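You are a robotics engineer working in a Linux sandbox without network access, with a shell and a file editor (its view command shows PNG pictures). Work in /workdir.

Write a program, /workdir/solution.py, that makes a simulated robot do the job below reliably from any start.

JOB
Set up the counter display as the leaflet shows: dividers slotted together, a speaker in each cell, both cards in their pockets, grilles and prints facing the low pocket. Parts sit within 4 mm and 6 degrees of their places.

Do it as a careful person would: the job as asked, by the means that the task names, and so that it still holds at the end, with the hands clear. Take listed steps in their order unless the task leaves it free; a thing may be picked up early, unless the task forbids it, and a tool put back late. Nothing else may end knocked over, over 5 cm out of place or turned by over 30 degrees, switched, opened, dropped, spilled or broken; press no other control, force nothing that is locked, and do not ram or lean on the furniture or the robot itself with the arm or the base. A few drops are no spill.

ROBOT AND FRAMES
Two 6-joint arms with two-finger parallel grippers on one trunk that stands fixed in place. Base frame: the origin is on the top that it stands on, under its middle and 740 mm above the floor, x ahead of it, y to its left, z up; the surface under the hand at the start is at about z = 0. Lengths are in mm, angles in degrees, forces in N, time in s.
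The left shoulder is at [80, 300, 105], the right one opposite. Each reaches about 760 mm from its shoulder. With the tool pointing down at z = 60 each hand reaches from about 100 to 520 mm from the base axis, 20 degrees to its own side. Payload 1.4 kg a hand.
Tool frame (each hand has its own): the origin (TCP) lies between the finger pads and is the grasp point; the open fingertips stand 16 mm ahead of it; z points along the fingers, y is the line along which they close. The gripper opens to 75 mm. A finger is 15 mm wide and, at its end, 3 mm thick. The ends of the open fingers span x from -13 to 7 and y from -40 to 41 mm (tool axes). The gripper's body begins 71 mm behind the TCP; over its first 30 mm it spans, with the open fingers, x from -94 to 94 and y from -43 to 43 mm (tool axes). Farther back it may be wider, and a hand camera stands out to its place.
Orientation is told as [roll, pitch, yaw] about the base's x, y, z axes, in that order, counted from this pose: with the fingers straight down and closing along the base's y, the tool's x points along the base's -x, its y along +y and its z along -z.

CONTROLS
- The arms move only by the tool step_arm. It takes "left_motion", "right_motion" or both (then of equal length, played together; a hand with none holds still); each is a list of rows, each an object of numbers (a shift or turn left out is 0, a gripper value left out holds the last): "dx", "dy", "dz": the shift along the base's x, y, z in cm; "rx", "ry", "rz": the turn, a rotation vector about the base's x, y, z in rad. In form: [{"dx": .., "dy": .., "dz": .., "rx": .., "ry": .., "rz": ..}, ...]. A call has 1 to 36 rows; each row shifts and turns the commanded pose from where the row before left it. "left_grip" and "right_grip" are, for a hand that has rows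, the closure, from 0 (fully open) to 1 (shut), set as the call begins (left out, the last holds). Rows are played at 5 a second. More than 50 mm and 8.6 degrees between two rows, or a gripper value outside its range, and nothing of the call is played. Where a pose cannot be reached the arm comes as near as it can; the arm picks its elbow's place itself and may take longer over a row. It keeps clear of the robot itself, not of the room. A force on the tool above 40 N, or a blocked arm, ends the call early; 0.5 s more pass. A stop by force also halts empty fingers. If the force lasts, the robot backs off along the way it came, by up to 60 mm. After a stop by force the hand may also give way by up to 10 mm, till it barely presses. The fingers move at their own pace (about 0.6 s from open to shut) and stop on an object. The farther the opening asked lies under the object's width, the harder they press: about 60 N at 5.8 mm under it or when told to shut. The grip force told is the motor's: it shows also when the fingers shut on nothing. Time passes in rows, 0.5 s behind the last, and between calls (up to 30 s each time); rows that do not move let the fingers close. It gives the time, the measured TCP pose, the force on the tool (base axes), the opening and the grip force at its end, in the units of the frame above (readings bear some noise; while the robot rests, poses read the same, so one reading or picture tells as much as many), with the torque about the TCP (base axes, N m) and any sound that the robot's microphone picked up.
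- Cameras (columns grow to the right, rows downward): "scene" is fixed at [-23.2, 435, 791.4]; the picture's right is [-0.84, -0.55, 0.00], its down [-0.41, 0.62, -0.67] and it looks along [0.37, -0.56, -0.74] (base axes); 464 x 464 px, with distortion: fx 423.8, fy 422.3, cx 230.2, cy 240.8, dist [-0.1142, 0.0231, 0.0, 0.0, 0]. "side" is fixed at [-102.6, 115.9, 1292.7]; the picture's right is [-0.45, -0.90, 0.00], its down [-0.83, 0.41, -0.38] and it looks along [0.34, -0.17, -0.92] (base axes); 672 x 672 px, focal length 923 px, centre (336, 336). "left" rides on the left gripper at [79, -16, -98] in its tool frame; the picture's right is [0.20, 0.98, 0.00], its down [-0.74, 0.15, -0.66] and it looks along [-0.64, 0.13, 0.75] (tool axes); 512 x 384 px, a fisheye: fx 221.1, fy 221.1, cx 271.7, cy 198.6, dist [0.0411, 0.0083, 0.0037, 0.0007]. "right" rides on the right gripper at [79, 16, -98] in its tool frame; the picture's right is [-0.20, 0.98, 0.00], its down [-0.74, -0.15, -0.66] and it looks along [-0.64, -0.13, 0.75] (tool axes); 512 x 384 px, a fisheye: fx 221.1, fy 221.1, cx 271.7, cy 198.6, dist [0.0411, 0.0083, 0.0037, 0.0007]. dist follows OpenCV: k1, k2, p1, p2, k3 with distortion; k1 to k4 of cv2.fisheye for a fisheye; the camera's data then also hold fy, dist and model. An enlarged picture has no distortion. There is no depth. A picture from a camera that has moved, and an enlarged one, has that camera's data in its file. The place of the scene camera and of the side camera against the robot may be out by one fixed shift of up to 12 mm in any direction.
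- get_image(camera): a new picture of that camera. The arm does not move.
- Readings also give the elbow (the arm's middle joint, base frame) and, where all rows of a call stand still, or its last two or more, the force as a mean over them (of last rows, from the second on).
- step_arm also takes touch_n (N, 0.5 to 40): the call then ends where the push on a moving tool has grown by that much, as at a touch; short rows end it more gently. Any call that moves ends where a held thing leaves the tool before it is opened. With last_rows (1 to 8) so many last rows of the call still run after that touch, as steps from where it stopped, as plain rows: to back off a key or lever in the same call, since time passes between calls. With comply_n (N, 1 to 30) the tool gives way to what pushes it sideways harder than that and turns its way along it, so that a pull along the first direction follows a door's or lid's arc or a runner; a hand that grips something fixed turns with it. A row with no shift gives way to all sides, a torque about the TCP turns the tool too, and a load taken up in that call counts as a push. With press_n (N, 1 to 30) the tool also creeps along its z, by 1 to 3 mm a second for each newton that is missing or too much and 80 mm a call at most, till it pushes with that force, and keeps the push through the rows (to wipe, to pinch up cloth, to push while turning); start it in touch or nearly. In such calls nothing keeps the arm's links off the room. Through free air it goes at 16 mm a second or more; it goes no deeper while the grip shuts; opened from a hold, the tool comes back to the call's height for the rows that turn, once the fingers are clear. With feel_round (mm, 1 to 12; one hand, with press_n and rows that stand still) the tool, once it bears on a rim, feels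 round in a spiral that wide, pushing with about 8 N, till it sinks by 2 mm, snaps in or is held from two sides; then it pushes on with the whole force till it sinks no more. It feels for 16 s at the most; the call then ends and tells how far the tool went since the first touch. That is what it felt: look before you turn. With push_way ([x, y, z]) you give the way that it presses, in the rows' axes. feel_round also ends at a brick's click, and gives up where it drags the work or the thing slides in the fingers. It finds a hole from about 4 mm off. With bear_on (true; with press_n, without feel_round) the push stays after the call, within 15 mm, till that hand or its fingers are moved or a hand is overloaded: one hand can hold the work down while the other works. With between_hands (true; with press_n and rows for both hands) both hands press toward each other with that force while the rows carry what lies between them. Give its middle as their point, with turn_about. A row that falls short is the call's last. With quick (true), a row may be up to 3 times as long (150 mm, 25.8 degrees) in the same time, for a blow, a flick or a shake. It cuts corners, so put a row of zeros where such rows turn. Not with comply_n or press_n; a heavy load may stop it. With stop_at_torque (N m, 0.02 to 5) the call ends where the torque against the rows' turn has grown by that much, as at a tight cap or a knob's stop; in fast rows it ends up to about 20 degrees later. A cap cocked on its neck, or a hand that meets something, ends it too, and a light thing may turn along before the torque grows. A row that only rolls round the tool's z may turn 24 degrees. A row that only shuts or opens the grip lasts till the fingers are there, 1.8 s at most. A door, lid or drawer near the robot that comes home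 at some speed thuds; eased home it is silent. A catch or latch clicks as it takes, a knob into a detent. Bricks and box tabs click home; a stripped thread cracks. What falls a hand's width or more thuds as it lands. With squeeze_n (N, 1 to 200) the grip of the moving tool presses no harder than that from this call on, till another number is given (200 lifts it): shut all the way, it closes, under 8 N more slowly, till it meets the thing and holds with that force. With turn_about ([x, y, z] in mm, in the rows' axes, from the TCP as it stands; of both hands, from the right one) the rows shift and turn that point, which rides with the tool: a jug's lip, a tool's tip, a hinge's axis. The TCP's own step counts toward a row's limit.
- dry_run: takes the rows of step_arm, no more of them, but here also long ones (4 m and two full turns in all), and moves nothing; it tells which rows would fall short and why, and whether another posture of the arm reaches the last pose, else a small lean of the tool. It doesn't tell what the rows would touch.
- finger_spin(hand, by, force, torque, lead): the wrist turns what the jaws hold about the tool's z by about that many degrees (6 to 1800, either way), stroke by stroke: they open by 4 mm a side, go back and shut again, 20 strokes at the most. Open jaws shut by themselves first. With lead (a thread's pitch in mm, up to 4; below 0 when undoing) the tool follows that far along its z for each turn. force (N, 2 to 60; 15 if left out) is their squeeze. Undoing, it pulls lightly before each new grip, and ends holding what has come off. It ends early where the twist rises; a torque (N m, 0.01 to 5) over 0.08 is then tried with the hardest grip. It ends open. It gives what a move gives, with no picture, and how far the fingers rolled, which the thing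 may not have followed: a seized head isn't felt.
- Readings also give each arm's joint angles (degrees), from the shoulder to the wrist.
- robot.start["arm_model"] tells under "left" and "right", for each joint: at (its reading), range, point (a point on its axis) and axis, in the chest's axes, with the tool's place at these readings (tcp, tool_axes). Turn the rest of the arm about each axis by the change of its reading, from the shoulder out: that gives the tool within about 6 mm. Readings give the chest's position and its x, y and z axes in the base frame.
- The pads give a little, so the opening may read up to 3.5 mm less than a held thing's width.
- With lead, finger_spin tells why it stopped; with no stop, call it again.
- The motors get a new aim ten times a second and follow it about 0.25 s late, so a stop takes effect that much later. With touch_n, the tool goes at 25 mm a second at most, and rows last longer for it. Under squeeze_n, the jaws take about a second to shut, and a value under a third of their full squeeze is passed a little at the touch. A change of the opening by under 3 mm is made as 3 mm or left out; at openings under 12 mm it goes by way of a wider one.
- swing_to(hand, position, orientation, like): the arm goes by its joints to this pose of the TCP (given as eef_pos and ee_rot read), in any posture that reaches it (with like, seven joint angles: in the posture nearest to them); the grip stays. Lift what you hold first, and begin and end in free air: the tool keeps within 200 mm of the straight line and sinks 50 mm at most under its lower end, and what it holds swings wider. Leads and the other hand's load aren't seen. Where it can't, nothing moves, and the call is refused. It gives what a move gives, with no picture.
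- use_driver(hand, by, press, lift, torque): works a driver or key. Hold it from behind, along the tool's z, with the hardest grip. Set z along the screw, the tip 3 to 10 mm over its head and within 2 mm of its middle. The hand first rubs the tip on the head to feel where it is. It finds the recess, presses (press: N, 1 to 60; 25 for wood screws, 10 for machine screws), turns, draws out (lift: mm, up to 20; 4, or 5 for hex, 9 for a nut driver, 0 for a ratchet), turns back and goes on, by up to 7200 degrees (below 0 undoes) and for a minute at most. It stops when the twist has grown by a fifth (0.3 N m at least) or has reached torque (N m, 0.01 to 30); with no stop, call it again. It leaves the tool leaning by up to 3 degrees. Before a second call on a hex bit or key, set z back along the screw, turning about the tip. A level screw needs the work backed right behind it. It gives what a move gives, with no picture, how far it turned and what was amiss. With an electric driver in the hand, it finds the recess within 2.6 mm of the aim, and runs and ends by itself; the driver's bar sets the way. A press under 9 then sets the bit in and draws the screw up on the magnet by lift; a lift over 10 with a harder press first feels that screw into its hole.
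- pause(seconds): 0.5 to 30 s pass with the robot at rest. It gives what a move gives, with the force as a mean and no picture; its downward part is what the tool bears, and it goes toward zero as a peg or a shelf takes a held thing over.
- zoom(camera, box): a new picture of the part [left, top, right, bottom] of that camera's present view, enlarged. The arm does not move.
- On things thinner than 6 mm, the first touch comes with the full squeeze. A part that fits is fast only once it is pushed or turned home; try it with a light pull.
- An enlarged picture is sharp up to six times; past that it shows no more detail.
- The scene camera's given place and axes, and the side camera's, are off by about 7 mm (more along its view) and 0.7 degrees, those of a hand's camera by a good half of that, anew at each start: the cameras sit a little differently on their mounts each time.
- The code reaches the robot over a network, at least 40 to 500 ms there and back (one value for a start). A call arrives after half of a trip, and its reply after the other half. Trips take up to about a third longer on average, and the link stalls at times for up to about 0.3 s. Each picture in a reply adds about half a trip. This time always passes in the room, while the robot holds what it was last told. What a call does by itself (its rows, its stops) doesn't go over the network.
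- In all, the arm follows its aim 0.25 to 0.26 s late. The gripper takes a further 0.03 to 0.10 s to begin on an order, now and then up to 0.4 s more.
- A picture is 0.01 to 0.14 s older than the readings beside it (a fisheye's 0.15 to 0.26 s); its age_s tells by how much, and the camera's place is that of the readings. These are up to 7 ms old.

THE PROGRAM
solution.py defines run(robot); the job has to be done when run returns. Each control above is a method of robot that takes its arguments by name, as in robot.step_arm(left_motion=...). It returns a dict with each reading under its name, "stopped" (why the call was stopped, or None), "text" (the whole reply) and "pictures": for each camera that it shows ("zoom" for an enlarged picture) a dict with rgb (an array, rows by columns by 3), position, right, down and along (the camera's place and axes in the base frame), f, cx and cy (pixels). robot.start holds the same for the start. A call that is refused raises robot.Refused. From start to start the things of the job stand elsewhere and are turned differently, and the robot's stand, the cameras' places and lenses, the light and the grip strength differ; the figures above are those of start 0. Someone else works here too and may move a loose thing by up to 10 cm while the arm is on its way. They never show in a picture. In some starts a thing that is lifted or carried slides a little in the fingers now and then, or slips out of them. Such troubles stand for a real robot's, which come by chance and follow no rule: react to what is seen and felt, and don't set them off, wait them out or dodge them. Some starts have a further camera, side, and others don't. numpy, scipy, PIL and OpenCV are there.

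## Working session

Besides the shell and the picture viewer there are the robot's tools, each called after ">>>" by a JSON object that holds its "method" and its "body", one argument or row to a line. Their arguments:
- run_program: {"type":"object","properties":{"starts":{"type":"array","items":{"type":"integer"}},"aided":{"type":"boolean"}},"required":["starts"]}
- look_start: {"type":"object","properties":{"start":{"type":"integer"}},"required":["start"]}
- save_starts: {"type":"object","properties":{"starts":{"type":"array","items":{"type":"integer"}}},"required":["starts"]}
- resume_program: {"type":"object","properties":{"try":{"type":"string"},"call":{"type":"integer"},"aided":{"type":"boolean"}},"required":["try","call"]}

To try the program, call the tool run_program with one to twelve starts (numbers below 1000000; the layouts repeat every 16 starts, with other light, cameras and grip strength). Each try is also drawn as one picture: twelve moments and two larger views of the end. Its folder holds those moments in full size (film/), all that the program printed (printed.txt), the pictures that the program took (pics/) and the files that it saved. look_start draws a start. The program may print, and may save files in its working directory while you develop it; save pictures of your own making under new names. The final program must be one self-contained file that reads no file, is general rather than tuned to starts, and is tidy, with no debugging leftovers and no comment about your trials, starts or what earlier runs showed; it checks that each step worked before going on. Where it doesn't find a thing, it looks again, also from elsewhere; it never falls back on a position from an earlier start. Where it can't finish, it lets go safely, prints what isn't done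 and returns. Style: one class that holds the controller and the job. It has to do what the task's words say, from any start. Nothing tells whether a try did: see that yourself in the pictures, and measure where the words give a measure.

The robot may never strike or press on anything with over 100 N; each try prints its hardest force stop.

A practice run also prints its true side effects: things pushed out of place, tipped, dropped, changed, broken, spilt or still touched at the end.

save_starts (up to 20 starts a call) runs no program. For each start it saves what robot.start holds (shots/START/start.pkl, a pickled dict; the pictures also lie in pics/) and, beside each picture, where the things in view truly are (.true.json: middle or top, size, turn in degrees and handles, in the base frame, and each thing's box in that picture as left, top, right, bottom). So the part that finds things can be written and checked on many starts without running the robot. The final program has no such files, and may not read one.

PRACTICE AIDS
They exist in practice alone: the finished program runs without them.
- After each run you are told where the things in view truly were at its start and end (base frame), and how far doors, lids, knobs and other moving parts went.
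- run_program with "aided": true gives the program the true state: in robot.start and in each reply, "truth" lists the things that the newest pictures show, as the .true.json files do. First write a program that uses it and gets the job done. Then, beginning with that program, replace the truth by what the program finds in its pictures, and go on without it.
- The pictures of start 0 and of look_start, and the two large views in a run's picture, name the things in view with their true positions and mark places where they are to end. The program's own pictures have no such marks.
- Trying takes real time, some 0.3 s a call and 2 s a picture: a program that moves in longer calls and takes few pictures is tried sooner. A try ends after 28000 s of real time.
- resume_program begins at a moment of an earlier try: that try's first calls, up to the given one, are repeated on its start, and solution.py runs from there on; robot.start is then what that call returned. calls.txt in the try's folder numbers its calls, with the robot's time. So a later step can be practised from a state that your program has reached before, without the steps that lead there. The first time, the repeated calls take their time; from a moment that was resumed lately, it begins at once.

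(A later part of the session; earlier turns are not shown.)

View /workdir/runs/037_start4002/film.png

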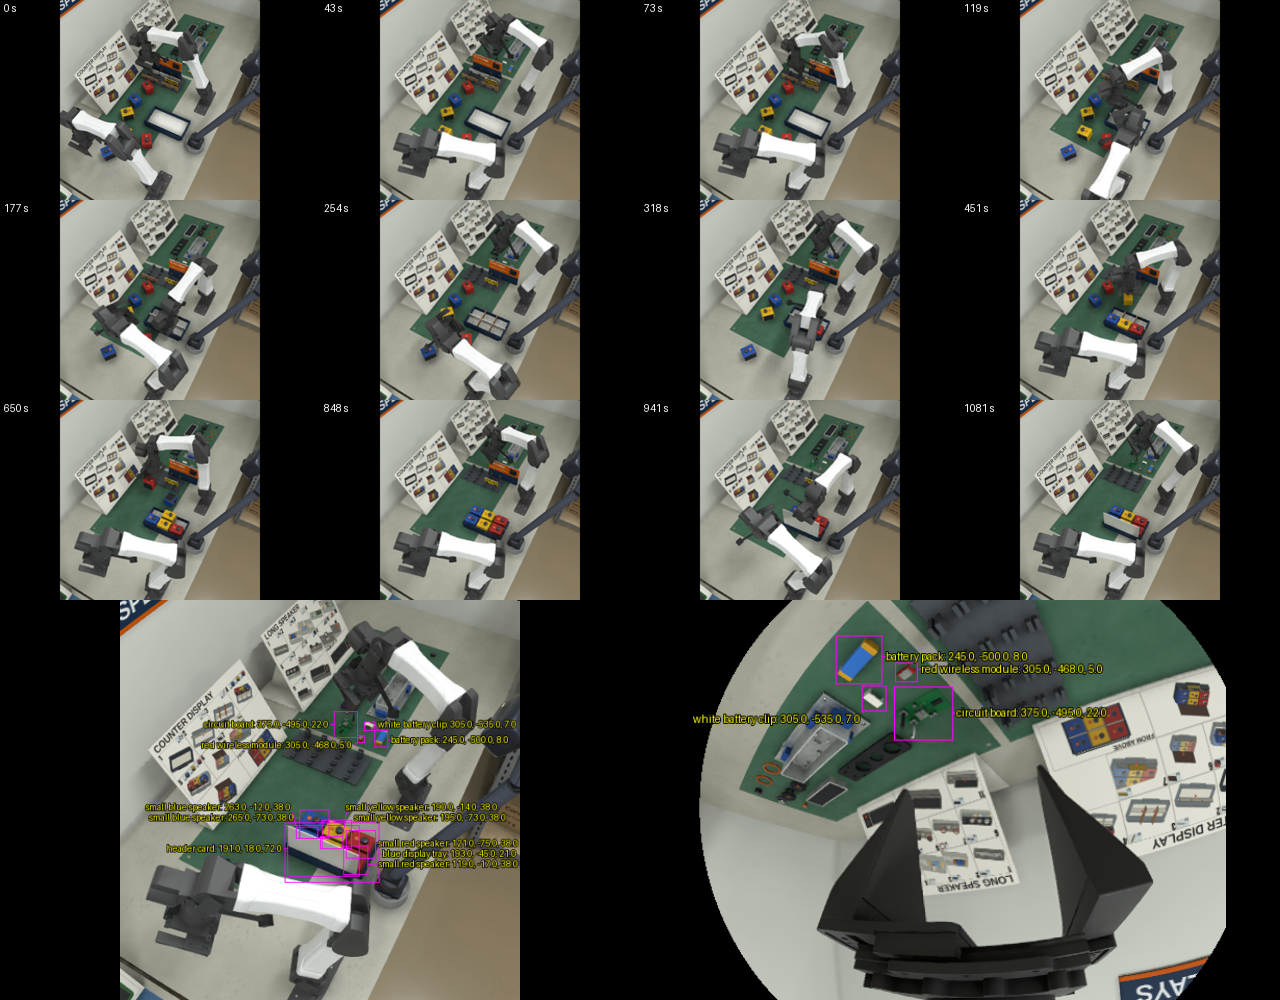

